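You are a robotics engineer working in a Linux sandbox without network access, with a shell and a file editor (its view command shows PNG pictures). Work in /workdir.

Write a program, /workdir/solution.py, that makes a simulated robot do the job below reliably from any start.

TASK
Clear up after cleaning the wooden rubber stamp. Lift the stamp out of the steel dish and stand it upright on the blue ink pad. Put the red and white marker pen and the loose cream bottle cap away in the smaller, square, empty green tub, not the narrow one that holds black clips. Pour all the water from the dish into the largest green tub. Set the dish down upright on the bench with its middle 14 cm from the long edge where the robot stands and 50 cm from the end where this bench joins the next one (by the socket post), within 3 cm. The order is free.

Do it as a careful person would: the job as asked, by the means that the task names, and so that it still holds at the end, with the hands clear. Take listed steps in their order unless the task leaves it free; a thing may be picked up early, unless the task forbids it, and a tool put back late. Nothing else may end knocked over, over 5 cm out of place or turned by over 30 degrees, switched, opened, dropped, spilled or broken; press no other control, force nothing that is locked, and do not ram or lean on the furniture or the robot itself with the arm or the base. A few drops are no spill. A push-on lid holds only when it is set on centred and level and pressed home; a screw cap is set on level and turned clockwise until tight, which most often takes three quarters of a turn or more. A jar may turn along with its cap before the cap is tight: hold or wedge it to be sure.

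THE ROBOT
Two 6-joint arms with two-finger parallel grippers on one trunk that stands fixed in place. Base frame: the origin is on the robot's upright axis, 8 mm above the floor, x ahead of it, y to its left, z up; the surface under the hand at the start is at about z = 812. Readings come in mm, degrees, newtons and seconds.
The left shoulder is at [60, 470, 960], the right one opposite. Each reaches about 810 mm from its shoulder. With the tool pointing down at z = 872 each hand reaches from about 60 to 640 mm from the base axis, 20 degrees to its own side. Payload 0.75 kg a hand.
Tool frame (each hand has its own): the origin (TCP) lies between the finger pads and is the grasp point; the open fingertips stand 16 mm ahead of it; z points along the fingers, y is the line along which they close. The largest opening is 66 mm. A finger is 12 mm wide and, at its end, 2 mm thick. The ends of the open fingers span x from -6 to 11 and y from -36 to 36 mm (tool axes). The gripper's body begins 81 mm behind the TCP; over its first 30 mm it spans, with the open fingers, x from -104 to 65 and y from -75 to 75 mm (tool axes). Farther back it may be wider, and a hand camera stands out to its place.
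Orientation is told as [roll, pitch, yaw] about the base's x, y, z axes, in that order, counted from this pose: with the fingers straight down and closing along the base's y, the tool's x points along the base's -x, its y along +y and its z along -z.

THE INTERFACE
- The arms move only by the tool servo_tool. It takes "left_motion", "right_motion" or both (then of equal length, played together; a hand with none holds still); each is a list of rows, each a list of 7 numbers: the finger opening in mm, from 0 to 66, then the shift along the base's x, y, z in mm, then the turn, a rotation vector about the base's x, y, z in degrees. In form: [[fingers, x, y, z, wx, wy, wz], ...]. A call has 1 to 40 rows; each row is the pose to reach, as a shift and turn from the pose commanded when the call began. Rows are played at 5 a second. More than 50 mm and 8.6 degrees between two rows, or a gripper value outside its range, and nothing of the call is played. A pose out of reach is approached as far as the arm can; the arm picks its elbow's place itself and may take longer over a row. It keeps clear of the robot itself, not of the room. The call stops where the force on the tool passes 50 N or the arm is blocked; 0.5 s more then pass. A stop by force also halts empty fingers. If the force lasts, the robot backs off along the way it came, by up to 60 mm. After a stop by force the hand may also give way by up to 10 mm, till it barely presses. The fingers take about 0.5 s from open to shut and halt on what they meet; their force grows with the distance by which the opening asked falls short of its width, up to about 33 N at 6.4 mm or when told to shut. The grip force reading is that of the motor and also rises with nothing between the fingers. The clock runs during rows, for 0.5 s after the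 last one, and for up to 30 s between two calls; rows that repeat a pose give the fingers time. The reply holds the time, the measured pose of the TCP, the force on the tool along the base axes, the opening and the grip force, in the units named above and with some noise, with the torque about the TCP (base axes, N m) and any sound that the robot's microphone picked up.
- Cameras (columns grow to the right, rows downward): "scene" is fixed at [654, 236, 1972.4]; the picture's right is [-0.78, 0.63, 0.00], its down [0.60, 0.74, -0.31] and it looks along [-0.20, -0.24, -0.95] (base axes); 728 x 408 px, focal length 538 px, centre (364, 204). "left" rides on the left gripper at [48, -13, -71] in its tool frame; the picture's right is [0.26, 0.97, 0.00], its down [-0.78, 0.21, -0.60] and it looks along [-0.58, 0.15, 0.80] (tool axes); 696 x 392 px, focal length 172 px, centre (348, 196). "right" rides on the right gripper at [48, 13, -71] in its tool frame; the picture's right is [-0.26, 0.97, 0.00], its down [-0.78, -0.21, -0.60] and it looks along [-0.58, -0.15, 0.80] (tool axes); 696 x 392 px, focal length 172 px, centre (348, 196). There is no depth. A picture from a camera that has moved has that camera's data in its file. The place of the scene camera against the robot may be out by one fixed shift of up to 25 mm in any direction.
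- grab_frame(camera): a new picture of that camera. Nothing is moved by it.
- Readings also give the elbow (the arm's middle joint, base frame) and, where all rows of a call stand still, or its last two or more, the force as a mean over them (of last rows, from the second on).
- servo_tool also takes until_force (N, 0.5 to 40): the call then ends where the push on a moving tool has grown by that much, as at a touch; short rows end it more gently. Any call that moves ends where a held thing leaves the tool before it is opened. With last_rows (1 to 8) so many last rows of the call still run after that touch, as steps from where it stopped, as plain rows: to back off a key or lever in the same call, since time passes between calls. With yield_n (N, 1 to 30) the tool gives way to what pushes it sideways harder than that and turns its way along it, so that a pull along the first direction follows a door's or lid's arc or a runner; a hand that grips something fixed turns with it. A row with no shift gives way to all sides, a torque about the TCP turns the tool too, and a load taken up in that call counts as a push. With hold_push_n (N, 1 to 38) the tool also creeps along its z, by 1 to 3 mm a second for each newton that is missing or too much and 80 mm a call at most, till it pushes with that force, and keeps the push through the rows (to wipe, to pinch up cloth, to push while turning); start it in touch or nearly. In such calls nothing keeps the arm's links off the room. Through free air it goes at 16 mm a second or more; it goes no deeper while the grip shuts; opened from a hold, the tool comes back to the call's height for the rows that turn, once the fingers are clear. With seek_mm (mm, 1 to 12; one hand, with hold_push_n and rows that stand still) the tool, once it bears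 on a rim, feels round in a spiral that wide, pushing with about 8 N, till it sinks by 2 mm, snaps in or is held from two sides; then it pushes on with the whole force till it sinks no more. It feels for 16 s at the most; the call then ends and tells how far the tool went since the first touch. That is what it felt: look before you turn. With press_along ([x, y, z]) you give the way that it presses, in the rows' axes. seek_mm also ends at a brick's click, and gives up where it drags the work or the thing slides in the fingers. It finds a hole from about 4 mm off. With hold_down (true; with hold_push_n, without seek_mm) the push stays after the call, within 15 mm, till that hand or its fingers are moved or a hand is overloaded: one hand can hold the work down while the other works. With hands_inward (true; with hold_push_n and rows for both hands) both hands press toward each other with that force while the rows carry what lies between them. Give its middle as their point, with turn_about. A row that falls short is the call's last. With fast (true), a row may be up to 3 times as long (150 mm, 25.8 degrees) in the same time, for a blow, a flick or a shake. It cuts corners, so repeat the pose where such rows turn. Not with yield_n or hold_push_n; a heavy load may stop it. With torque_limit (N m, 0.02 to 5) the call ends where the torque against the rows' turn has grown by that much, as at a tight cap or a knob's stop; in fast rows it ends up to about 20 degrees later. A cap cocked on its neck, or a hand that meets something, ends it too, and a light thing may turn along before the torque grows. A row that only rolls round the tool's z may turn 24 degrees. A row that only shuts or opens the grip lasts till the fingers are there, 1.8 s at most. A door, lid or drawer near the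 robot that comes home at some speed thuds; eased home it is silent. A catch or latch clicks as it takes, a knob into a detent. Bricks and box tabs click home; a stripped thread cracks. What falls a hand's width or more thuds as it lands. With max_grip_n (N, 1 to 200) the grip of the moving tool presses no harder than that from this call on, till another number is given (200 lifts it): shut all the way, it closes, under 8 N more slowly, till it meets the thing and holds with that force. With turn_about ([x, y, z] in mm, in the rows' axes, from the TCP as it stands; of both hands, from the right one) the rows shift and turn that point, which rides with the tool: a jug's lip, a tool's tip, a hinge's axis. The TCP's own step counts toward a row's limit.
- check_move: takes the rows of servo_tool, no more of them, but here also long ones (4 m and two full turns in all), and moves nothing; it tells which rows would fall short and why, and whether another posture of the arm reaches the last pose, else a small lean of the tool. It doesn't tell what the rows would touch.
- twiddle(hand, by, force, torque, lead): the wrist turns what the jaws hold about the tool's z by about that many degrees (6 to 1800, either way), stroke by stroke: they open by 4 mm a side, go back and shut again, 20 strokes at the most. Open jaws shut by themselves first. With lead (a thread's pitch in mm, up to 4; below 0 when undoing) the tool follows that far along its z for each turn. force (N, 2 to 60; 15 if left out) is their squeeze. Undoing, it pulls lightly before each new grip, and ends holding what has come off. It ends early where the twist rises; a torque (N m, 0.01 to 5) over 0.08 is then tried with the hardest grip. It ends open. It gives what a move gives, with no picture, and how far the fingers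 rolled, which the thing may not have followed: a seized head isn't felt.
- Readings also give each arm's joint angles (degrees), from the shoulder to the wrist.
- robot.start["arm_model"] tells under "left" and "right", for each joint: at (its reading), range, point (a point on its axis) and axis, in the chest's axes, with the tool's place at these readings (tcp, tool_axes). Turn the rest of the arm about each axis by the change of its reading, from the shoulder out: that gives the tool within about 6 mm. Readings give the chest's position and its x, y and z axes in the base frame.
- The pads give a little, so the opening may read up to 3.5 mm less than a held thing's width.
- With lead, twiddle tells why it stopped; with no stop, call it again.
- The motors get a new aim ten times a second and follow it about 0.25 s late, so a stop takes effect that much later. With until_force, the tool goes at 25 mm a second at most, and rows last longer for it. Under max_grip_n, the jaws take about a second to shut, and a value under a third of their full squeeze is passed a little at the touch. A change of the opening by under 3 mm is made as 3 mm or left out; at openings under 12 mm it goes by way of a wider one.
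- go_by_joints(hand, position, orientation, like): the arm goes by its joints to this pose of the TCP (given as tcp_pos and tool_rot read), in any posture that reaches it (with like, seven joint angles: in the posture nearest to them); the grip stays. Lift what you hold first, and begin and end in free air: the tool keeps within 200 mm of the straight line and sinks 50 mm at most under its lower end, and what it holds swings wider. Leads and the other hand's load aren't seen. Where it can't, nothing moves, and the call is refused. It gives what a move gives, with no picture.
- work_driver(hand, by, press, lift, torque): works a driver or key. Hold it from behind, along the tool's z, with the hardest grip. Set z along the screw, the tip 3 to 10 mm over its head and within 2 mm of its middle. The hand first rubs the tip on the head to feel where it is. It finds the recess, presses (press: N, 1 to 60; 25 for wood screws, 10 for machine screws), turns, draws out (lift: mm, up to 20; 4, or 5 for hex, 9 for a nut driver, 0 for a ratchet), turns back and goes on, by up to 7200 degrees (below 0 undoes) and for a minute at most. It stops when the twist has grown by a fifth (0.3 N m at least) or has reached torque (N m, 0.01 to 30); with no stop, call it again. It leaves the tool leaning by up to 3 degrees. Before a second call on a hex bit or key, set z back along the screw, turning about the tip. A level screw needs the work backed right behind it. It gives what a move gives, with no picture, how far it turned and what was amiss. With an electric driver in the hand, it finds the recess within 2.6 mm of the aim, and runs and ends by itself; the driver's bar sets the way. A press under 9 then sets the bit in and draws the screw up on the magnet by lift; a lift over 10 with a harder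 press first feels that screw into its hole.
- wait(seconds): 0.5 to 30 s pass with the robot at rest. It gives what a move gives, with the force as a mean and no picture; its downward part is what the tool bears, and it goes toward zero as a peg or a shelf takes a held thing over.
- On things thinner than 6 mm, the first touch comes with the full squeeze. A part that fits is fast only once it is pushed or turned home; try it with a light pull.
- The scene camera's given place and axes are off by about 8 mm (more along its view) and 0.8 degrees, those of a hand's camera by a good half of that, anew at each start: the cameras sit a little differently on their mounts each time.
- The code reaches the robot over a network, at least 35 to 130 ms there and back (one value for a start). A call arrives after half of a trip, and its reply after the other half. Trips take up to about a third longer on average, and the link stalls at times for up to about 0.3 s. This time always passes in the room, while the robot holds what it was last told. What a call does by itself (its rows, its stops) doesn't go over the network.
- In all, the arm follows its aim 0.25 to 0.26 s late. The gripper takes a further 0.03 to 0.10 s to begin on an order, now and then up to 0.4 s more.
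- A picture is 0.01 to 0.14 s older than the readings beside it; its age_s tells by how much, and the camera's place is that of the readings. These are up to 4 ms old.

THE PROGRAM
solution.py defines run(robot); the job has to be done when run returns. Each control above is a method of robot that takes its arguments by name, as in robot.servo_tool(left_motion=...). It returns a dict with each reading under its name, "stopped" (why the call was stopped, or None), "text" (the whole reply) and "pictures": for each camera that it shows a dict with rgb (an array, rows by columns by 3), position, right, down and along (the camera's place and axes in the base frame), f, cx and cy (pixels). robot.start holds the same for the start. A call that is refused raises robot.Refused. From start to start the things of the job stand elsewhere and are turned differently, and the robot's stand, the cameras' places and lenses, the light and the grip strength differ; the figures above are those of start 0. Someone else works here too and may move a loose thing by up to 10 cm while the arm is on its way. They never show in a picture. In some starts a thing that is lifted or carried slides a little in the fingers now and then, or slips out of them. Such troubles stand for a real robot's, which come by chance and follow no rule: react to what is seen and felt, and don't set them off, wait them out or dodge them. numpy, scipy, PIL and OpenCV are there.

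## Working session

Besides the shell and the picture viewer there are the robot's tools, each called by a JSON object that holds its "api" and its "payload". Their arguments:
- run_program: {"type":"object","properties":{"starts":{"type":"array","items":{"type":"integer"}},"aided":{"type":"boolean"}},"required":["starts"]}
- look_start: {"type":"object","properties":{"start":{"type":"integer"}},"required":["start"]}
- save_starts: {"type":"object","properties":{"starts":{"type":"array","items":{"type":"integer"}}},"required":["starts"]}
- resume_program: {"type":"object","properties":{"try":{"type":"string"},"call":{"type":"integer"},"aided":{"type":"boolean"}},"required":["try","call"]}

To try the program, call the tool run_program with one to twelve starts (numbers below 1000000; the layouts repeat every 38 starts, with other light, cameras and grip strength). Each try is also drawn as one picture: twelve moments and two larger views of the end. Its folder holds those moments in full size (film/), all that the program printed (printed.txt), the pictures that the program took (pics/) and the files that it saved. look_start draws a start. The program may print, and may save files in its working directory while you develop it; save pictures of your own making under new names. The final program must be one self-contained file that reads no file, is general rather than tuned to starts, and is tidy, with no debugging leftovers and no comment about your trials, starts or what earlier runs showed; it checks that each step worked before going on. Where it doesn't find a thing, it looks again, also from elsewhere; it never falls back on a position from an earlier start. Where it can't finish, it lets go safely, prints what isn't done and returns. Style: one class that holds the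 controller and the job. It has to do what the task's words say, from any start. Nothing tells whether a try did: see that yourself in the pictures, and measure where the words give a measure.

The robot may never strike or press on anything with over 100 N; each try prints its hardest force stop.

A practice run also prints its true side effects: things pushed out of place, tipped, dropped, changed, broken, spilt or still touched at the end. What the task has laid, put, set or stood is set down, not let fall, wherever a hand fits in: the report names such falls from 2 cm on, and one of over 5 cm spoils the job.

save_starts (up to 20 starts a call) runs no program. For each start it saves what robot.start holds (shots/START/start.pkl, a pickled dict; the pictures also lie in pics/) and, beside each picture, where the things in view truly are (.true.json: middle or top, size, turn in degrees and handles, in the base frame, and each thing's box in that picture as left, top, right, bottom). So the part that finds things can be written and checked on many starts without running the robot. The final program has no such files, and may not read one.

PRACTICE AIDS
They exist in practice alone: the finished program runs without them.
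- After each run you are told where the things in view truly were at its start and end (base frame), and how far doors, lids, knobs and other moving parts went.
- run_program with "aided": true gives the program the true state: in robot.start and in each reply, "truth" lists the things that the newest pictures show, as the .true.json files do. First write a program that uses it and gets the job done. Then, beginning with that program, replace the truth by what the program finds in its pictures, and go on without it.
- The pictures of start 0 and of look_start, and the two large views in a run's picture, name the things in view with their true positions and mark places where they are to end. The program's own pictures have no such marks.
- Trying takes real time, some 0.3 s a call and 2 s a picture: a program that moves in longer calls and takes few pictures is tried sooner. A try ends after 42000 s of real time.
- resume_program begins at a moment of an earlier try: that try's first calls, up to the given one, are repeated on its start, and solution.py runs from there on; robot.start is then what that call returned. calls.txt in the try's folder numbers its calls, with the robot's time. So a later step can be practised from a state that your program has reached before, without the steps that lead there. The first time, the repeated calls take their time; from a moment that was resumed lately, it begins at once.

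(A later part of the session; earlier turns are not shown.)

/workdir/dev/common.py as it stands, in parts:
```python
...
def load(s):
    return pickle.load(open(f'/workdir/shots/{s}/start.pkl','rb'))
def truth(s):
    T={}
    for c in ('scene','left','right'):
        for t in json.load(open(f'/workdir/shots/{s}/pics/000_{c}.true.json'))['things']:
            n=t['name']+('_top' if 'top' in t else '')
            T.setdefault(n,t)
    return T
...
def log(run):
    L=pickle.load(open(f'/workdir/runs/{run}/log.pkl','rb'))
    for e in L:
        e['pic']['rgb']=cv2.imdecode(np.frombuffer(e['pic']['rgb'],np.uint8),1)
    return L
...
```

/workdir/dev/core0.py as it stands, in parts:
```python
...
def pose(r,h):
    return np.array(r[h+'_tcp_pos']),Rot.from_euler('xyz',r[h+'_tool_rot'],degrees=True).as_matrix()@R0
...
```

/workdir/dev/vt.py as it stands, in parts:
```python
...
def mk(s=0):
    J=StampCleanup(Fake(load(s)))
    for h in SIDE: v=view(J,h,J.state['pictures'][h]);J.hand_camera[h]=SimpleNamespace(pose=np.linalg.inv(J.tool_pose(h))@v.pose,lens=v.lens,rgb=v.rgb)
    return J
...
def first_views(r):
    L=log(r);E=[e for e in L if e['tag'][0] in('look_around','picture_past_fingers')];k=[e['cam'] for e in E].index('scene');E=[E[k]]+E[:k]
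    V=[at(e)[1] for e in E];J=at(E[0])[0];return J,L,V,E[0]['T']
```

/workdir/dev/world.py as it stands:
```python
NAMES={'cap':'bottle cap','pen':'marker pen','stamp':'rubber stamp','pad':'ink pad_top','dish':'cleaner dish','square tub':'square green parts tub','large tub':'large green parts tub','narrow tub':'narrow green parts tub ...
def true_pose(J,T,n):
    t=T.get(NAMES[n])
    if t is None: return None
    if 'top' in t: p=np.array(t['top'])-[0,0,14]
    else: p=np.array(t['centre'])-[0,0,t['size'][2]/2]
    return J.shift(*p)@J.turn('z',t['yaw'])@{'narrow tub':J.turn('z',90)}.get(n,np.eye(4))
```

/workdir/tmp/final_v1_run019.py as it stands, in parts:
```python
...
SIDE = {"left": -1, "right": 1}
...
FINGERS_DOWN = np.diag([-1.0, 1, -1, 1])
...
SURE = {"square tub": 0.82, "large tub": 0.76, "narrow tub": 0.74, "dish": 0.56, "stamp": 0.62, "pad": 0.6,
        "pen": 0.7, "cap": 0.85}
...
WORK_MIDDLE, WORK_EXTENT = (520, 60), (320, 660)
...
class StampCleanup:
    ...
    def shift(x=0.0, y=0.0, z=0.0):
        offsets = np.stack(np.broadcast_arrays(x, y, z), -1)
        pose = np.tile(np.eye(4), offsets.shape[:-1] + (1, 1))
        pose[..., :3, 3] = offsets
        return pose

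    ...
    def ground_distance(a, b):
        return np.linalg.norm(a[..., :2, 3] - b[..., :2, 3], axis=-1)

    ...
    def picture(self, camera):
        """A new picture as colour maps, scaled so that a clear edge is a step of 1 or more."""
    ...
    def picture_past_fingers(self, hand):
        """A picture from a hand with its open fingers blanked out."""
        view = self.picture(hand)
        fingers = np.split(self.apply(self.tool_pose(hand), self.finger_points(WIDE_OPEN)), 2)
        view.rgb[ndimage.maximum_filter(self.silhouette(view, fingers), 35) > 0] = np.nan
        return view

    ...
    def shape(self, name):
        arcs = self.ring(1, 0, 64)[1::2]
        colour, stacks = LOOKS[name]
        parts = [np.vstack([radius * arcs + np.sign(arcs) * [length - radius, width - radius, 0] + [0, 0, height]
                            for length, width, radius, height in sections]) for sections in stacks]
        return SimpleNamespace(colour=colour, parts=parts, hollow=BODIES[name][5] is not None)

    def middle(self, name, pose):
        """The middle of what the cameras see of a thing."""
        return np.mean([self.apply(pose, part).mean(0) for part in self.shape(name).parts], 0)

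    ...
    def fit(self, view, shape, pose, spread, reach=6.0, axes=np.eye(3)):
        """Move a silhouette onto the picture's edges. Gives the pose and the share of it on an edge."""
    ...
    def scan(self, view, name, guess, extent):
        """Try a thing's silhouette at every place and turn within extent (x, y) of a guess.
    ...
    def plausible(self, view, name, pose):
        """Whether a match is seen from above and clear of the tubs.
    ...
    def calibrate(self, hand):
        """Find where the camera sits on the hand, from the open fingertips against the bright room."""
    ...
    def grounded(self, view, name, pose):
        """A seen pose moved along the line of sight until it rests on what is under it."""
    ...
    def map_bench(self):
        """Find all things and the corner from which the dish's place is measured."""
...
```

View /workdir/tmp/a.png

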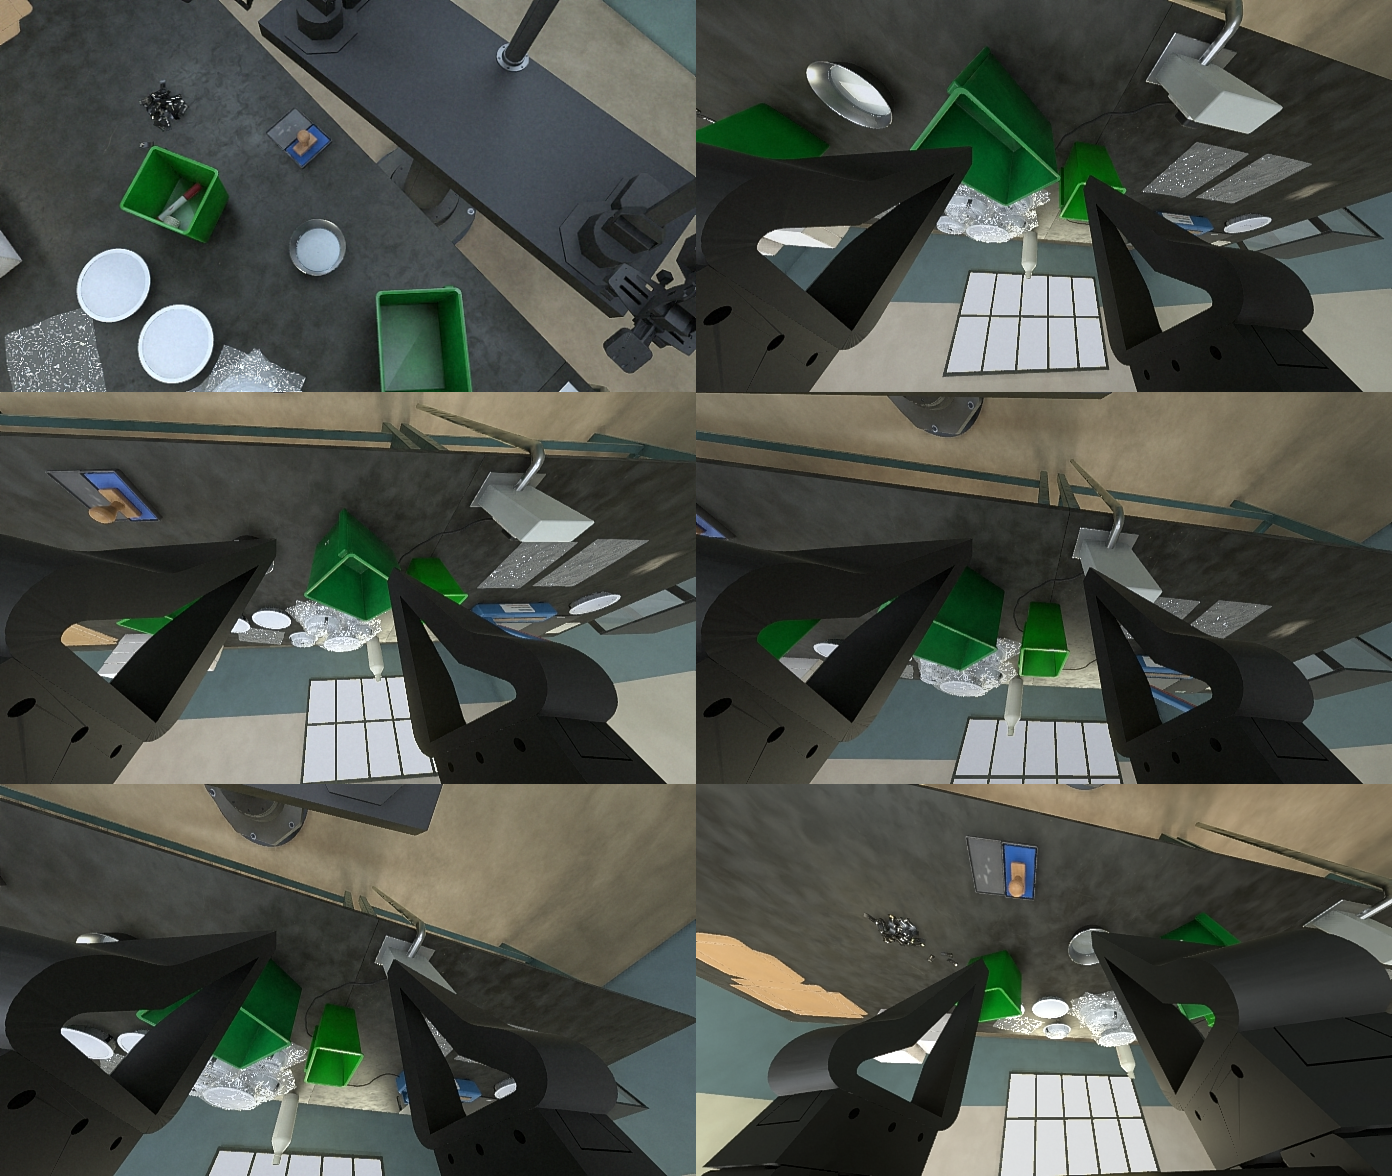

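```bash
cd /workdir/dev; cat common.py | head -30; cat > ur.py <<'EOF'
"""replay helpers for unaided runs"""
import os;os.environ['OMP_NUM_THREADS']='1';os.environ['OPENBLAS_NUM_THREADS']='1'
from vt import *
import json,glob
cv2.setNumThreads(1)
def pic(f):
    d=json.load(open(f[:-4]+'.json'));d['rgb']=cv2.imread(f)[...,::-1].copy();return d
def cpose(d):
    P=np.eye(4);P[:3]=np.column_stack([d[k] for k in('right','down','along','position')]);return P
class Run:
    def __init__(s,r):
        s.d='/workdir/runs/%s/pics/'%r;s.F=sorted(glob.glob(s.d+'*.png'))[3:];s.J=J=mk()
        s.mount={h:np.linalg.inv(J.home[h])@cpose(pic(s.d+'000_%s.png'%h)) for h in SIDE}
    def set(s,f):
        J=s.J;d=J.robot.pic=pic(f);h=f.split('_')[-1][:-4]
        if h!='scene':
            P=cpose(d)@np.linalg.inv(s.mount[h]);J.state=dict(J.state);J.state[h+'_tcp_pos']=P[:3,3];J.state[h+'_tool_rot']=Rotation.from_matrix((P@FINGERS_DOWN)[:3,:3]).as_euler('xyz',degrees=True)
        return h
    def view(s,f,past=True):
        h=s.set(f);v=s.J.picture(h) if h=='scene' or not past else s.J.picture_past_fingers(h);v.raw=s.J.robot.pic['rgb'];return v
    def first(s):
        for i in(0,5): s.J.mount_error[s.set(s.F[i])]=np.eye(4);s.J.calibrate(s.set(s.F[i]))
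        return [s.view(s.F[i]) for i in(9,1,2,3,4,6,7,8)]
def firsts(r):
    if os.path.exists('/workdir/runs/%s/log.pkl'%r):
        J,L,V,T=first_views(r);J.things={};return J,V
    R=Run(r);V=R.first();return R.J,V
def matches(J,v,n):
    out=[]
    for st,c in J.scan(v,n,J.shift(*WORK_MIDDLE,J.bench_height),WORK_EXTENT):
        p,su=J.fit(v,J.shape(n),st,'far')
        if J.plausible(v,n,p): out.append(((su+c)/2,J.grounded(v,n,p)))
    return sorted(out,key=lambda a:-a[0])
ALL=[r for r in sorted(os.listdir('/workdir/runs')) if r[:3] in('011','012','014') or r[:3]>='019']
EOF
cat > u1.py <<'EOF'
from ur import *
import pickle
out={}
for r in ALL[int(sys.argv[1])::2]:
    J,V=firsts(r);J.look_around=lambda:V;J.map_bench();M=dict(J.things);J.things={}
    out[r]=(M,{n:[matches(J,v,n) for v in (V if 'tub' in n else V[:1])] for n in SURE})
pickle.dump(out,open('/tmp/u1_%s.pkl'%sys.argv[1],'wb'))
EOF
time (timeout 560 python3 u1.py 0 & timeout 560 python3 u1.py 1; wait)
cat > u2.py <<'EOF'
from ur import *
import pickle
D={**pickle.load(open('/tmp/u1_0.pkl','rb')),**pickle.load(open('/tmp/u1_1.pkl','rb'))};J=mk()
for r in sorted(D):
    M,Q=D[r];s=r[4:]+' '
    for n in SURE:
        t=M.get(n)
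        if t is None: t=max((m for q in Q[n][:1 if n!='narrow tub' else 9] for m in q),key=lambda a:a[0],default=(0,np.eye(4)))[1]
        tr=[max([q for q,p in ms if J.ground_distance(p,t)<45],default=0) for ms in Q[n]];fa=max([q for ms in Q[n] for q,p in ms if J.ground_distance(p,t)>=45],default=0)
        s+='| %s%s %s f%.0f '%(n[:3],'' if n in M else '!!',' '.join('%.0f'%(100*x) for x in tr[:1]+sorted(tr[1:])[::-1][:2]),100*fa)
    print(s)
EOF
python3 u2.py
```

```text
import pickle, json, numpy as np, cv2, glob
def load(s):
    return pickle.load(open(f'/workdir/shots/{s}/start.pkl','rb'))
def truth(s):
    T={}
    for c in ('scene','left','right'):
        for t in json.load(open(f'/workdir/shots/{s}/pics/000_{c}.true.json'))['things']:
            n=t['name']+('_top' if 'top' in t else '')
            T.setdefault(n,t)
    return T
def save(name,rgb):
    cv2.imwrite(name,rgb[...,::-1] if rgb.ndim==3 else rgb)
def grid(ims,n):
    ims=list(ims)
    while len(ims)%n: ims.append(np.zeros_like(ims[0]))
    return np.vstack([np.hstack(ims[i:i+n]) for i in range(0,len(ims),n)])
def proj(c,P):
    d=np.asarray(P,float)-np.array(c['position'])
    z=d@np.array(c['along'])
    return np.stack([c['cx']+c['f']*(d@np.array(c['right']))/z,c['cy']+c['f']*(d@np.array(c['down']))/z],-1)
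def back(c,uv,z):
    uv=np.asarray(uv,float)
    r=np.array(c['along'])+((uv[...,0:1]-c['cx'])*np.array(c['right'])+(uv[...,1:2]-c['cy'])*np.array(c['down']))/c['f']
    p=np.array(c['position'])
    return p+r*((z-p[2])/r[...,2:3])
def bench(T):
    """true corner (edge x seam), yaw matrix, z; yaw refined from the cap's fixed place"""
    b=T['black packing bench_top'];c=np.array(b['top'][:2]);v=np.array(T['bottle cap']['centre'][:2])-c
    a=np.arctan2(v[1],v[0])-np.arctan2(500,-400)
    R=np.array([[np.cos(a),-np.sin(a)],[np.sin(a),np.cos(a)]])
start39 | squ 99 98 93 f83 | lar 93 75 60 f75 | nar 99 99 99 f79 | dis 81 f47 | sta 90 f29 | pad 99 f37 | pen 96 f0 | cap 97 f47 
start50 | squ 99 96 94 f59 | lar 98 90 79 f67 | nar 99 72 66 f87 | dis 92 f52 | sta 82 f0 | pad 99 f41 | pen 93 f0 | cap 92 f71 
start51 | squ 99 98 97 f78 | lar 98 94 85 f71 | nar 0 86 85 f75 | dis 87 f53 | sta 83 f35 | pad 99 f46 | pen 97 f0 | cap 98 f61 
start52 | squ 99 98 88 f70 | lar 99 89 72 f62 | nar 79 77 68 f85 | dis 95 f43 | sta 89 f42 | pad 99 f35 | pen 94 f0 | cap 97 f65 
start63 | squ 99 99 94 f79 | lar 99 92 87 f57 | nar 0 90 84 f81 | dis 90 f31 | sta 96 f45 | pad 99 f32 | pen 94 f0 | cap 98 f50 
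start65 | squ 99 98 97 f73 | lar 91 92 87 f61 | nar!! 79 80 72 f76 | dis 87 f33 | sta 91 f48 | pad 99 f34 | pen 97 f0 | cap 94 f65 
start53 | squ 99 89 85 f72 | lar 98 98 77 f60 | nar 99 83 68 f83 | dis 90 f52 | sta 75 f31 | pad 99 f40 | pen 97 f0 | cap 94 f66 
start54 | squ 98 98 82 f70 | lar 76 93 76 f60 | nar 0 85 77 f85 | dis 85 f30 | sta 91 f36 | pad 99 f32 | pen 95 f0 | cap 96 f65 
start55 | squ 99 92 50 f62 | lar 98 86 84 f61 | nar 99 83 79 f75 | dis 82 f38 | sta 86 f38 | pad 99 f43 | pen 98 f0 | cap 97 f68 
start56 | squ 99 94 58 f65 | lar 99 93 76 f59 | nar 99 83 72 f79 | dis 92 f50 | sta 91 f41 | pad 100 f34 | pen 96 f0 | cap 94 f0 
start65 | squ 99 98 55 f75 | lar 90 87 81 f59 | nar!! 76 81 62 f76 | dis 84 f32 | sta 90 f51 | pad 99 f37 | pen 97 f0 | cap 93 f64 
start88 | squ 98 84 71 f76 | lar 98 77 66 f59 | nar!! 70 79 72 f71 | dis 86 f40 | sta 81 f35 | pad 99 f0 | pen 98 f0 | cap 95 f61 
start57 | squ 99 98 56 f72 | lar 99 64 52 f63 | nar 99 75 68 f83 | dis 86 f50 | sta 81 f34 | pad 99 f43 | pen 95 f0 | cap 99 f69 
start58 | squ 99 99 97 f63 | lar 99 99 66 f63 | nar 100 83 78 f80 | dis 84 f45 | sta 86 f31 | pad 99 f40 | pen 94 f0 | cap 99 f0 
start59 | squ 100 95 85 f73 | lar 99 94 84 f65 | nar 100 87 77 f83 | dis 89 f52 | sta 89 f37 | pad 100 f39 | pen 98 f0 | cap 98 f0 
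start60 | squ 100 98 39 f72 | lar 99 97 81 f78 | nar 100 87 78 f78 | dis 81 f51 | sta 90 f45 | pad 99 f18 | pen 95 f0 | cap 96 f65 
start137 | squ 100 88 78 f73 | lar 87 83 82 f65 | nar!! 0 89 74 f81 | dis 87 f42 | sta 92 f43 | pad 100 f36 | pen 96 f0 | cap 98 f55 
start138 | squ 99 97 69 f71 | lar 99 85 76 f57 | nar 0 83 75 f83 | dis 80 f50 | sta 89 f33 | pad 99 f28 | pen 97 f0 | cap 95 f61 
start140 | squ 98 97 74 f79 | lar 99 93 85 f62 | nar 100 85 79 f86 | dis 82 f46 | sta 83 f46 | pad 99 f0 | pen 96 f0 | cap 98 f65 
start142 | squ 99 97 78 f81 | lar 99 91 85 f59 | nar 100 86 80 f88 | dis 91 f52 | sta 93 f43 | pad 100 f39 | pen 98 f0 | cap 97 f64 
start143 | squ 99 89 67 f73 | lar!! 69 73 69 f63 | nar 78 60 58 f76 | dis 89 f28 | sta 89 f45 | pad 99 f27 | pen 91 f0 | cap 96 f66 
start144 | squ 99 97 42 f73 | lar 99 82 78 f53 | nar 99 80 73 f82 | dis 84 f48 | sta 91 f42 | pad 99 f41 | pen 95 f0 | cap 96 f0 
start145 | squ 99 98 78 f62 | lar 99 96 88 f82 | nar 99 81 68 f88 | dis 88 f53 | sta 85 f29 | pad 100 f44 | pen 98 f0 | cap 95 f63 
start146 | squ 99 98 81 f79 | lar 99 89 79 f69 | nar 99 86 83 f77 | dis 98 f48 | sta 93 f51 | pad 100 f42 | pen 97 f0 | cap 98 f66 
start147 | squ 99 98 73 f84 | lar 96 90 86 f62 | nar 0 81 68 f77 | dis 85 f44 | sta 88 f46 | pad 100 f48 | pen 96 f0 | cap 97 f65 
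start148 | squ 99 94 85 f73 | lar 98 96 81 f72 | nar 88 68 66 f87 | dis 85 f59 | sta 83 f54 | pad 100 f32 | pen 97 f0 | cap 98 f61 
start149 | squ 99 91 84 f76 | lar 95 95 84 f55 | nar!! 75 82 69 f71 | dis 85 f35 | sta 87 f29 | pad 100 f32 | pen 97 f0 | cap 96 f56 
start150 | squ 98 95 72 f75 | lar 96 99 74 f56 | nar 0 76 43 f98 | dis 80 f37 | sta 91 f31 | pad 100 f32 | pen 97 f0 | cap 99 f67 
real	7m16.052s
user	14m17.588s
sys	0m1.187s
```

{"api": "save_starts", "payload": {"starts": [1000,1001,1002,1003,1004,1005,1006,1007,1008,1009,1010,1011,1012,1013,1014,1015,1016,1017,1018,1019]}}

```text
shots/1000: start.pkl, pics/000_scene.true.json, pics/000_right.true.json, pics/000_left.true.json
shots/1001: start.pkl, pics/000_scene.true.json, pics/000_right.true.json, pics/000_left.true.json
shots/1002: start.pkl, pics/000_scene.true.json, pics/000_right.true.json, pics/000_left.true.json
shots/1003: start.pkl, pics/000_scene.true.json, pics/000_right.true.json, pics/000_left.true.json
shots/1004: start.pkl, pics/000_scene.true.json, pics/000_right.true.json, pics/000_left.true.json
shots/1005: start.pkl, pics/000_scene.true.json, pics/000_right.true.json, pics/000_left.true.json
shots/1006: start.pkl, pics/000_scene.true.json, pics/000_right.true.json, pics/000_left.true.json
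shots/1007: start.pkl, pics/000_scene.true.json, pics/000_right.true.json, pics/000_left.true.json
shots/1008: start.pkl, pics/000_scene.true.json, pics/000_right.true.json, pics/000_left.true.json
shots/1009: start.pkl, pics/000_scene.true.json, pics/000_right.true.json, pics/000_left.true.json
shots/1010: start.pkl, pics/000_scene.true.json, pics/000_right.true.json, pics/000_left.true.json
shots/1011: start.pkl, pics/000_scene.true.json, pics/000_right.true.json, pics/000_left.true.json
shots/1012: start.pkl, pics/000_scene.true.json, pics/000_right.true.json, pics/000_left.true.json
shots/1013: start.pkl, pics/000_scene.true.json, pics/000_right.true.json, pics/000_left.true.json
shots/1014: start.pkl, pics/000_scene.true.json, pics/000_right.true.json, pics/000_left.true.json
shots/1015: start.pkl, pics/000_scene.true.json, pics/000_right.true.json, pics/000_left.true.json
shots/1016: start.pkl, pics/000_scene.true.json, pics/000_right.true.json, pics/000_left.true.json
shots/1017: start.pkl, pics/000_scene.true.json, pics/000_right.true.json, pics/000_left.true.json
shots/1018: start.pkl, pics/000_scene.true.json, pics/000_right.true.json, pics/000_left.true.json
shots/1019: start.pkl, pics/000_scene.true.json, pics/000_right.true.json, pics/000_left.true.json
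```

```bash
cd /workdir/dev; cat > u3.py <<'EOF'
from ur import *
for r in sys.argv[1:]:
    J,V=firsts(r);J.look_around=lambda:V;J.map_bench();M=dict(J.things);J.things={}
    print(r,{n[:3]:M[n][:2,3].round().astype(int).tolist() for n in M if 'tub' in n})
    for n in('square tub','large tub'):
      s=n[:3]
      for i,v in enumerate(V):
        for st,c in J.scan(v,n,J.shift(*WORK_MIDDLE,J.bench_height),WORK_EXTENT):
            p,su=J.fit(v,J.shape(n),st,'far');q=(su+c)/2
            if q>.6+.1*(n[0]=='s') and J.plausible(v,n,p):
                g=J.grounded(v,n,p);e=v.pose[:3,3];s+=' |%d q%.0f y%.0f z%.0f k%.2f'%(i,100*q,g[1,3],p[2,3]-J.bench_height,np.linalg.norm(J.middle(n,p)-e)/np.linalg.norm(J.middle(n,g)-e))
      print(s)
EOF
(python3 u3.py 019_start143 019_start145 014_start60 > /tmp/a.txt & python3 u3.py 011_start39 019_start147 019_start148 >/tmp/b.txt; wait); cat /tmp/a.txt /tmp/b.txt
```

```text
019_start143 {'squ': [679, -356], 'nar': [565, 238]}
squ |0 q99 y-355 z12 k0.99 |0 q99 y-355 z12 k0.99 |0 q99 y-355 z12 k0.99 |0 q99 y-355 z12 k0.99 |0 q99 y-355 z12 k0.99 |0 q73 y254 z50 k0.95 |3 q73 y261 z-10 k1.05 |5 q89 y-348 z1 k1.00
lar |0 q69 y273 z-3 k1.00 |1 q73 y271 z10 k0.96 |2 q69 y274 z6 k0.98 |3 q63 y306 z-21 k1.11 |3 q63 y310 z-26 k1.14
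019_start145 {'squ': [667, -251], 'lar': [546, 343], 'nar': [649, 599]}
squ |0 q99 y-251 z1 k1.00 |0 q99 y-251 z1 k1.00 |0 q99 y-251 z2 k1.00 |0 q98 y-251 z1 k1.00 |0 q99 y-251 z1 k1.00 |0 q99 y-251 z1 k1.00 |1 q78 y-249 z-9 k1.03 |5 q72 y-242 z9 k0.97 |5 q71 y-242 z-4 k1.02 |6 q98 y-251 z4 k0.99 |6 q98 y-250 z4 k0.99 |6 q98 y-250 z4 k0.99 |6 q98 y-250 z3 k0.99 |6 q98 y-250 z3 k0.99 |6 q71 y-252 z-14 k1.05
lar |0 q99 y343 z-6 k1.01 |0 q99 y343 z-6 k1.01 |0 q99 y343 z-6 k1.01 |0 q82 y529 z-24 k1.03 |0 q60 y302 z26 k0.97 |1 q96 y344 z-1 k1.01 |2 q88 y343 z-3 k1.01
014_start60 {'squ': [691, -123], 'lar': [509, 353], 'nar': [586, 630]}
squ |0 q100 y-123 z6 k0.99 |0 q99 y-123 z6 k0.99 |0 q99 y-123 z6 k0.99 |0 q99 y-123 z6 k0.99 |0 q99 y-123 z6 k0.99 |0 q99 y-123 z6 k0.99 |2 q72 y631 z-17 k1.07 |6 q98 y-123 z-1 k1.00 |6 q98 y-123 z-1 k1.00 |6 q98 y-123 z-1 k1.00
lar |0 q99 y353 z-4 k1.00 |0 q99 y353 z-3 k1.00 |0 q78 y558 z-19 k1.02 |0 q60 y-148 z-45 k1.05 |1 q97 y352 z-1 k1.00 |2 q81 y353 z-2 k1.01 |3 q62 y349 z-0 k1.00 |4 q62 y350 z-4 k1.02
011_start39 {'squ': [759, -298], 'lar': [555, 194], 'nar': [645, 489]}
squ |0 q99 y-298 z5 k0.99 |0 q99 y-298 z5 k1.00 |0 q99 y-298 z5 k0.99 |0 q99 y-298 z5 k0.99 |0 q99 y-298 z5 k0.99 |0 q81 y472 z28 k0.97 |1 q80 y184 z14 k0.94 |2 q83 y196 z23 k0.90 |2 q73 y188 z3 k0.99 |5 q93 y-298 z2 k0.99 |6 q98 y-298 z6 k0.98 |7 q73 y-297 z-2 k1.01 |8 q93 y-296 z-1 k1.00
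lar |0 q92 y194 z-7 k1.01 |0 q93 y194 z-7 k1.01 |0 q93 y194 z-7 k1.01 |0 q62 y-271 z-45 k1.04 |1 q75 y204 z-5 k1.02 |2 q75 y259 z12 k0.94 |2 q60 y181 z11 k0.95
019_start147 {'squ': [637, -253], 'lar': [503, 348], 'nar': [623, 607]}
squ |0 q99 y-253 z7 k0.99 |0 q99 y-253 z7 k0.99 |0 q99 y-253 z7 k0.99 |0 q99 y-253 z7 k0.99 |0 q99 y-253 z7 k0.99 |0 q84 y336 z43 k0.96 |5 q73 y-253 z4 k0.98 |6 q98 y-253 z4 k0.99
lar |0 q96 y348 z-2 k1.00 |0 q96 y348 z-2 k1.00 |0 q62 y-217 z-45 k1.05 |0 q61 y-272 z-45 k1.05 |0 q61 y-272 z-44 k1.05 |1 q90 y345 z2 k0.99 |2 q86 y348 z-3 k1.01
019_start148 {'squ': [605, -259], 'lar': [516, 372], 'nar': [584, 586]}
squ |0 q99 y-260 z7 k0.99 |0 q99 y-260 z8 k0.99 |0 q99 y-260 z7 k0.99 |0 q99 y-260 z8 k0.99 |0 q99 y-260 z7 k0.99 |0 q73 y374 z44 k0.95 |5 q85 y-259 z3 k0.99 |6 q94 y-259 z2 k0.99 |6 q94 y-259 z2 k0.99
lar |0 q98 y372 z-5 k1.01 |0 q72 y-232 z-2 k1.00 |0 q61 y367 z-6 k1.01 |1 q96 y372 z0 k1.00 |1 q77 y373 z0 k1.00 |2 q81 y376 z-2 k1.01 |3 q63 y379 z-2 k1.01
```

{"api": "save_starts", "payload": {"starts": [1020,1021,1022,1023,1024,1025,1026,1027,1028,1029,1030,1031,1032,1033,1034,1035,1036,1037,1038,1039]}}

```text
shots/1020: start.pkl, pics/000_scene.true.json, pics/000_right.true.json, pics/000_left.true.json
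shots/1021: start.pkl, pics/000_scene.true.json, pics/000_right.true.json, pics/000_left.true.json
shots/1022: start.pkl, pics/000_scene.true.json, pics/000_right.true.json, pics/000_left.true.json
shots/1023: start.pkl, pics/000_scene.true.json, pics/000_right.true.json, pics/000_left.true.json
shots/1024: start.pkl, pics/000_scene.true.json, pics/000_right.true.json, pics/000_left.true.json
shots/1025: start.pkl, pics/000_scene.true.json, pics/000_right.true.json, pics/000_left.true.json
shots/1026: start.pkl, pics/000_scene.true.json, pics/000_right.true.json, pics/000_left.true.json
shots/1027: start.pkl, pics/000_scene.true.json, pics/000_right.true.json, pics/000_left.true.json
shots/1028: start.pkl, pics/000_scene.true.json, pics/000_right.true.json, pics/000_left.true.json
shots/1029: start.pkl, pics/000_scene.true.json, pics/000_right.true.json, pics/000_left.true.json
shots/1030: start.pkl, pics/000_scene.true.json, pics/000_right.true.json, pics/000_left.true.json
shots/1031: start.pkl, pics/000_scene.true.json, pics/000_right.true.json, pics/000_left.true.json
shots/1032: start.pkl, pics/000_scene.true.json, pics/000_right.true.json, pics/000_left.true.json
shots/1033: start.pkl, pics/000_scene.true.json, pics/000_right.true.json, pics/000_left.true.json
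shots/1034: start.pkl, pics/000_scene.true.json, pics/000_right.true.json, pics/000_left.true.json
shots/1035: start.pkl, pics/000_scene.true.json, pics/000_right.true.json, pics/000_left.true.json
shots/1036: start.pkl, pics/000_scene.true.json, pics/000_right.true.json, pics/000_left.true.json
shots/1037: start.pkl, pics/000_scene.true.json, pics/000_right.true.json, pics/000_left.true.json
shots/1038: start.pkl, pics/000_scene.true.json, pics/000_right.true.json, pics/000_left.true.json
shots/1039: start.pkl, pics/000_scene.true.json, pics/000_right.true.json, pics/000_left.true.json
```

{"api": "save_starts", "payload": {"starts": [1040,1041,1042,1043,1044,1045,1046,1047,1048,1049,1050,1051,1052,1053,1054,1055,1056,1057,1058,1059]}}

```text
shots/1040: start.pkl, pics/000_scene.true.json, pics/000_right.true.json, pics/000_left.true.json
shots/1041: start.pkl, pics/000_scene.true.json, pics/000_right.true.json, pics/000_left.true.json
shots/1042: start.pkl, pics/000_scene.true.json, pics/000_right.true.json, pics/000_left.true.json
shots/1043: start.pkl, pics/000_scene.true.json, pics/000_right.true.json, pics/000_left.true.json
shots/1044: start.pkl, pics/000_scene.true.json, pics/000_right.true.json, pics/000_left.true.json
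shots/1045: start.pkl, pics/000_scene.true.json, pics/000_right.true.json, pics/000_left.true.json
shots/1046: start.pkl, pics/000_scene.true.json, pics/000_right.true.json, pics/000_left.true.json
shots/1047: start.pkl, pics/000_scene.true.json, pics/000_right.true.json, pics/000_left.true.json
shots/1048: start.pkl, pics/000_scene.true.json, pics/000_right.true.json, pics/000_left.true.json
shots/1049: start.pkl, pics/000_scene.true.json, pics/000_right.true.json, pics/000_left.true.json
shots/1050: start.pkl, pics/000_scene.true.json, pics/000_right.true.json, pics/000_left.true.json
shots/1051: start.pkl, pics/000_scene.true.json, pics/000_right.true.json, pics/000_left.true.json
shots/1052: start.pkl, pics/000_scene.true.json, pics/000_right.true.json, pics/000_left.true.json
shots/1053: start.pkl, pics/000_scene.true.json, pics/000_right.true.json, pics/000_left.true.json
shots/1054: start.pkl, pics/000_scene.true.json, pics/000_right.true.json, pics/000_left.true.json
shots/1055: start.pkl, pics/000_scene.true.json, pics/000_right.true.json, pics/000_left.true.json
shots/1056: start.pkl, pics/000_scene.true.json, pics/000_right.true.json, pics/000_left.true.json
shots/1057: start.pkl, pics/000_scene.true.json, pics/000_right.true.json, pics/000_left.true.json
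shots/1058: start.pkl, pics/000_scene.true.json, pics/000_right.true.json, pics/000_left.true.json
shots/1059: start.pkl, pics/000_scene.true.json, pics/000_right.true.json, pics/000_left.true.json
```

{"api": "save_starts", "payload": {"starts": [1060,1061,1062,1063,1064,1065,1066,1067,1068,1069,1070,1071,1072,1073,1074,1075]}}

```text
shots/1060: start.pkl, pics/000_scene.true.json, pics/000_right.true.json, pics/000_left.true.json
shots/1061: start.pkl, pics/000_scene.true.json, pics/000_right.true.json, pics/000_left.true.json
shots/1062: start.pkl, pics/000_scene.true.json, pics/000_right.true.json, pics/000_left.true.json
shots/1063: start.pkl, pics/000_scene.true.json, pics/000_right.true.json, pics/000_left.true.json
shots/1064: start.pkl, pics/000_scene.true.json, pics/000_right.true.json, pics/000_left.true.json
shots/1065: start.pkl, pics/000_scene.true.json, pics/000_right.true.json, pics/000_left.true.json
shots/1066: start.pkl, pics/000_scene.true.json, pics/000_right.true.json, pics/000_left.true.json
shots/1067: start.pkl, pics/000_scene.true.json, pics/000_right.true.json, pics/000_left.true.json
shots/1068: start.pkl, pics/000_scene.true.json, pics/000_right.true.json, pics/000_left.true.json
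shots/1069: start.pkl, pics/000_scene.true.json, pics/000_right.true.json, pics/000_left.true.json
shots/1070: start.pkl, pics/000_scene.true.json, pics/000_right.true.json, pics/000_left.true.json
shots/1071: start.pkl, pics/000_scene.true.json, pics/000_right.true.json, pics/000_left.true.json
shots/1072: start.pkl, pics/000_scene.true.json, pics/000_right.true.json, pics/000_left.true.json
shots/1073: start.pkl, pics/000_scene.true.json, pics/000_right.true.json, pics/000_left.true.json
shots/1074: start.pkl, pics/000_scene.true.json, pics/000_right.true.json, pics/000_left.true.json
shots/1075: start.pkl, pics/000_scene.true.json, pics/000_right.true.json, pics/000_left.true.json
```

```bash
cd /workdir/dev; cat world.py; cat > u4.py <<'EOF'
from ur import *
import pickle
out={}
for s in (list(range(1000,1076))+list(range(38)))[int(sys.argv[1])::2]:
    J=mk(s);v=view(J,'scene',J.state['pictures']['scene']);T=truth(s);o={}
    for n in SURE:
        ms=matches(J,v,n)
        if ms and ms[0][0]>SURE[n]: J.things[n]=ms[0][1]
        t=T.get(NAMES[n])
        if t is None: continue
        c=J.shift(*t.get('centre',t.get('top')))
        o[n]=(max([q for q,p in ms if J.ground_distance(p,c)<55],default=0),max([q for q,p in ms if J.ground_distance(p,c)>=55],default=0))
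    out[s]=(o,v.pose[:3,3])
pickle.dump(out,open('/tmp/u4_%s.pkl'%sys.argv[1],'wb'))
EOF
time (timeout 570 python3 u4.py 0 & timeout 570 python3 u4.py 1; wait)
cat > u5.py <<'EOF'
from ur import *
import pickle
D={**pickle.load(open('/tmp/u4_0.pkl','rb')),**pickle.load(open('/tmp/u4_1.pkl','rb'))}
for n in SURE:
    a=[(s,*D[s][0][n]) for s in D if n in D[s][0]]
    print(n,SURE[n],len(a),'low',['%d:%.0f/%.0f'%(s,100*t,100*f) for s,t,f in sorted(a,key=lambda a:a[1])[:8]],'false',['%d:%.0f/%.0f'%(s,100*t,100*f) for s,t,f in sorted(a,key=lambda a:-a[2])[:5]])
EOF
python3 u5.py
```

```text
NAMES={'cap':'bottle cap','pen':'marker pen','stamp':'rubber stamp','pad':'ink pad_top','dish':'cleaner dish','square tub':'square green parts tub','large tub':'large green parts tub','narrow tub':'narrow green parts tub'}
def true_pose(J,T,n):
    t=T.get(NAMES[n])
    if t is None: return None
    if 'top' in t: p=np.array(t['top'])-[0,0,14]
    else: p=np.array(t['centre'])-[0,0,t['size'][2]/2]
    return J.shift(*p)@J.turn('z',t['yaw'])@{'narrow tub':J.turn('z',90)}.get(n,np.eye(4))
square tub 0.82 114 low ['1068:94/72', '32:94/76', '26:97/75', '0:97/73', '1056:98/76', '1026:98/78', '1035:98/75', '21:98/77'] false ['1028:99/88', '1013:99/86', '10:99/84', '1047:99/82', '1001:99/82']
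large tub 0.76 114 low ['0:66/0', '1073:70/0', '1:74/0', '4:76/0', '1026:85/0', '1012:89/0', '1069:90/0', '9:90/47'] false ['23:98/74', '1030:99/74', '1025:98/74', '8:98/70', '1023:99/70']
narrow tub 0.74 45 low ['1010:0/0', '1022:0/0', '1034:0/0', '1038:0/0', '1040:0/0', '1070:0/0', '12:0/0', '22:0/0'] false ['1073:0/74', '1:0/72', '1000:99/0', '1002:100/0', '1004:96/0']
dish 0.56 114 low ['1018:69/45', '1007:71/46', '1021:73/54', '1052:73/47', '12:73/42', '15:74/49', '1070:75/34', '3:75/40'] false ['2:88/56', '30:86/55', '1023:87/55', '1019:93/54', '1035:83/54']
stamp 0.62 114 low ['1063:71/49', '1011:73/0', '27:76/27', '1041:76/40', '23:76/35', '1042:77/45', '1020:77/27', '1039:77/50'] false ['12:86/60', '37:83/60', '1015:85/57', '1047:79/55', '1060:86/55']
pad 0.6 114 low ['1031:98/50', '15:99/42', '1017:99/42', '1042:99/51', '4:99/35', '1041:99/50', '1069:99/32', '26:99/49'] false ['1010:99/68', '1039:100/63', '1067:100/55', '1047:99/54', '1042:99/51']
pen 0.7 114 low ['17:88/0', '1017:88/0', '1005:90/0', '1023:93/0', '3:93/0', '26:94/0', '1045:94/0', '1071:94/0'] false ['1030:94/66', '1011:95/56', '1000:96/0', '1002:95/0', '1004:98/0']
cap 0.85 114 low ['36:87/60', '1:87/62', '1036:89/66', '1002:90/68', '1057:90/51', '1054:90/62', '1070:90/50', '28:91/65'] false ['1007:99/81', '1069:97/75', '8:99/75', '1049:99/74', '26:99/73']
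real	3m39.106s
user	7m13.652s
sys	0m0.319s
```

```bash
cd /workdir/dev; cat > u6.py <<'EOF'
from ur import *
for r in [r for r in sorted(os.listdir('/workdir/runs')) if r[:3] in('007','008','009','010','011','012','019')][int(sys.argv[1])::2]:
    R=Run(r);J=R.J;v=R.view(R.d+'000_scene.png');o=r
    for n in('square tub','large tub'):
        J.things[n]=matches(J,v,n)[0][1]
    F=[f for f in R.F if 'scene' in f];V=[R.view(f) for f in F]
    if not V: continue
    for n in('square tub','large tub'):
        k=J.things[n];S=np.array([J.fit(v,J.shape(n),k,'level',4)[1] for v in V]);worst=-1
        for i in np.argsort(S)[:5]:
            v=V[i]
            for st,c in J.scan(v,n,k,(130,130)):
                p,su=J.fit(v,J.shape(n),st,'level')
                if J.ground_distance(p,k)>15: worst=max(worst,(su+c)/2-max(.42,S[i]+.15))
        o+=' | %s max %.2f min %.2f (%s) false margin %.2f'%(n[:3],S.max(),S.min(),F[S.argmin()][-13:-10],worst)
    print(o,flush=True)
EOF
time (timeout 570 python3 u6.py 0 >/tmp/a.txt & timeout 570 python3 u6.py 1 >/tmp/b.txt; wait); sort /tmp/a.txt /tmp/b.txt; for s in 147 148; do ls ../runs/019_start$s/pics | grep png | sed 's/.png//; s/_scene/s/; s/_left/L/; s/_right/R/' | tr '\n' ' '; echo; done
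```

```text
008_start1 | squ max 0.86 min 0.75 (031) false margin -0.39 | lar max 0.60 min 0.58 (001) false margin -0.28
008_start3 | squ max 0.97 min 0.78 (040) false margin -0.50 | lar max 0.91 min 0.90 (106) false margin -0.41
009_start43 | squ max 0.95 min 0.63 (067) false margin -0.44 | lar max 0.92 min 0.65 (109) false margin -0.35
009_start45 | squ max 0.97 min 0.90 (057) false margin -0.43 | lar max 0.86 min 0.63 (108) false margin -0.31
009_start47 | squ max 0.61 min 0.51 (061) false margin -0.24 | lar max 0.73 min 0.56 (104) false margin -0.07
010_start39 | squ max 0.98 min 0.81 (077) false margin -0.49 | lar max 0.83 min 0.79 (107) false margin -0.39
011_start39 | squ max 0.98 min 0.80 (093) false margin -0.51 | lar max 0.84 min 0.60 (177) false margin -0.31
011_start51 | squ max 0.96 min 0.58 (083) false margin -0.17 | lar max 0.94 min 0.69 (147) false margin -0.37
011_start63 | squ max 0.98 min 0.64 (090) false margin -0.40 | lar max 0.97 min 0.68 (142) false margin -0.36
012_start53 | squ max 0.84 min 0.35 (082) false margin -0.10 | lar max 0.91 min 0.49 (138) false margin -0.20
012_start55 | squ max 0.97 min 0.77 (077) false margin -0.45 | lar max 0.91 min 0.61 (138) false margin -0.31
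012_start65 | squ max 0.54 min 0.48 (041) false margin 0.01 | lar max 0.86 min 0.63 (136) false margin -0.33
019_start137 | squ max 0.88 min 0.63 (074) false margin -0.21 | lar max 0.63 min 0.43 (135) false margin -0.15
019_start140 | squ max 0.64 min 0.49 (044) false margin -0.20 | lar max 0.73 min 0.41 (136) false margin -0.08
019_start143 | squ max 0.98 min 0.76 (074) false margin -0.34 | lar max 0.58 min 0.34 (193) false margin -0.09
019_start145 | squ max 0.95 min 0.65 (082) false margin -0.43 | lar max 0.97 min 0.67 (140) false margin -0.39
019_start147 | squ max 0.64 min 0.53 (098) false margin -0.14 | lar max 0.85 min 0.66 (160) false margin -0.33
019_start149 | squ max 0.94 min 0.65 (084) false margin -0.23 | lar max 0.90 min 0.57 (141) false margin -0.28
000L 000R 000s 002L 005L 007L 010L 012L 014R 017R 019R 021R 023s 026L 028L 030L 033L 035R 038R 040R 041s 042s 043s 045s 047s 049s 050R 054R 061s 063s 065s 067s 068s 073s 074s 075s 077s 079s 081s 083s 084R 087R 092R 094s 096s 098s 099s 103s 104s 105s 106s 108s 110s 111R 113R 118R 120s 122s 126R 127R 131R 136R 137s 138s 139s 142s 144s 146s 147L 151L 155L 158s 160s 161s 168s 170s 172L 173s 176L 181L 182s 184s 185s 186s 187s 188s 
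000L 000R 000s 002L 005L 007L 009L 012L 014R 017R 019R 021R 022s 023s 024s 026s 028s 029R 031R 037s 039s 041s 043s 044s 049s 050s 051s 053s 055s 057s 059s 060R 063R 068R 070s 072s 074s 076s 078s 079s 084s 085s 086s 087s 089s 091s 093s 095s 097s 098R 102R 107R 110s 112s 114s 117R 118R 122R 126R 127s 128s 129s 132s 134s 136s 137L 141L 146L 148s 150s 152s 153s 160s 162s 166L 167s 170L 174L 175s 177s 178s 179s 180s 181s Traceback (most recent call last):
  File "/workdir/dev/u6.py", line 3, in <module>
    R=Run(r);J=R.J;v=R.view(R.d+'000_scene.png');o=r
  File "/workdir/dev/ur.py", line 13, in __init__
    s.mount={h:np.linalg.inv(J.home[h])@cpose(pic(s.d+'000_%s.png'%h)) for h in SIDE}
                                              ~~~^^^^^^^^^^^^^^^^^^^^
  File "/workdir/dev/ur.py", line 7, in pic
    d=json.load(open(f[:-4]+'.json'));d['rgb']=cv2.imread(f)[...,::-1].copy();return d
                ~~~~^^^^^^^^^^^^^^^^
FileNotFoundError: [Errno 2] No such file or directory: '/workdir/runs/007_start0/pics/000_left.json'

real	1m22.443s
user	1m18.904s
sys	0m1.671s
```

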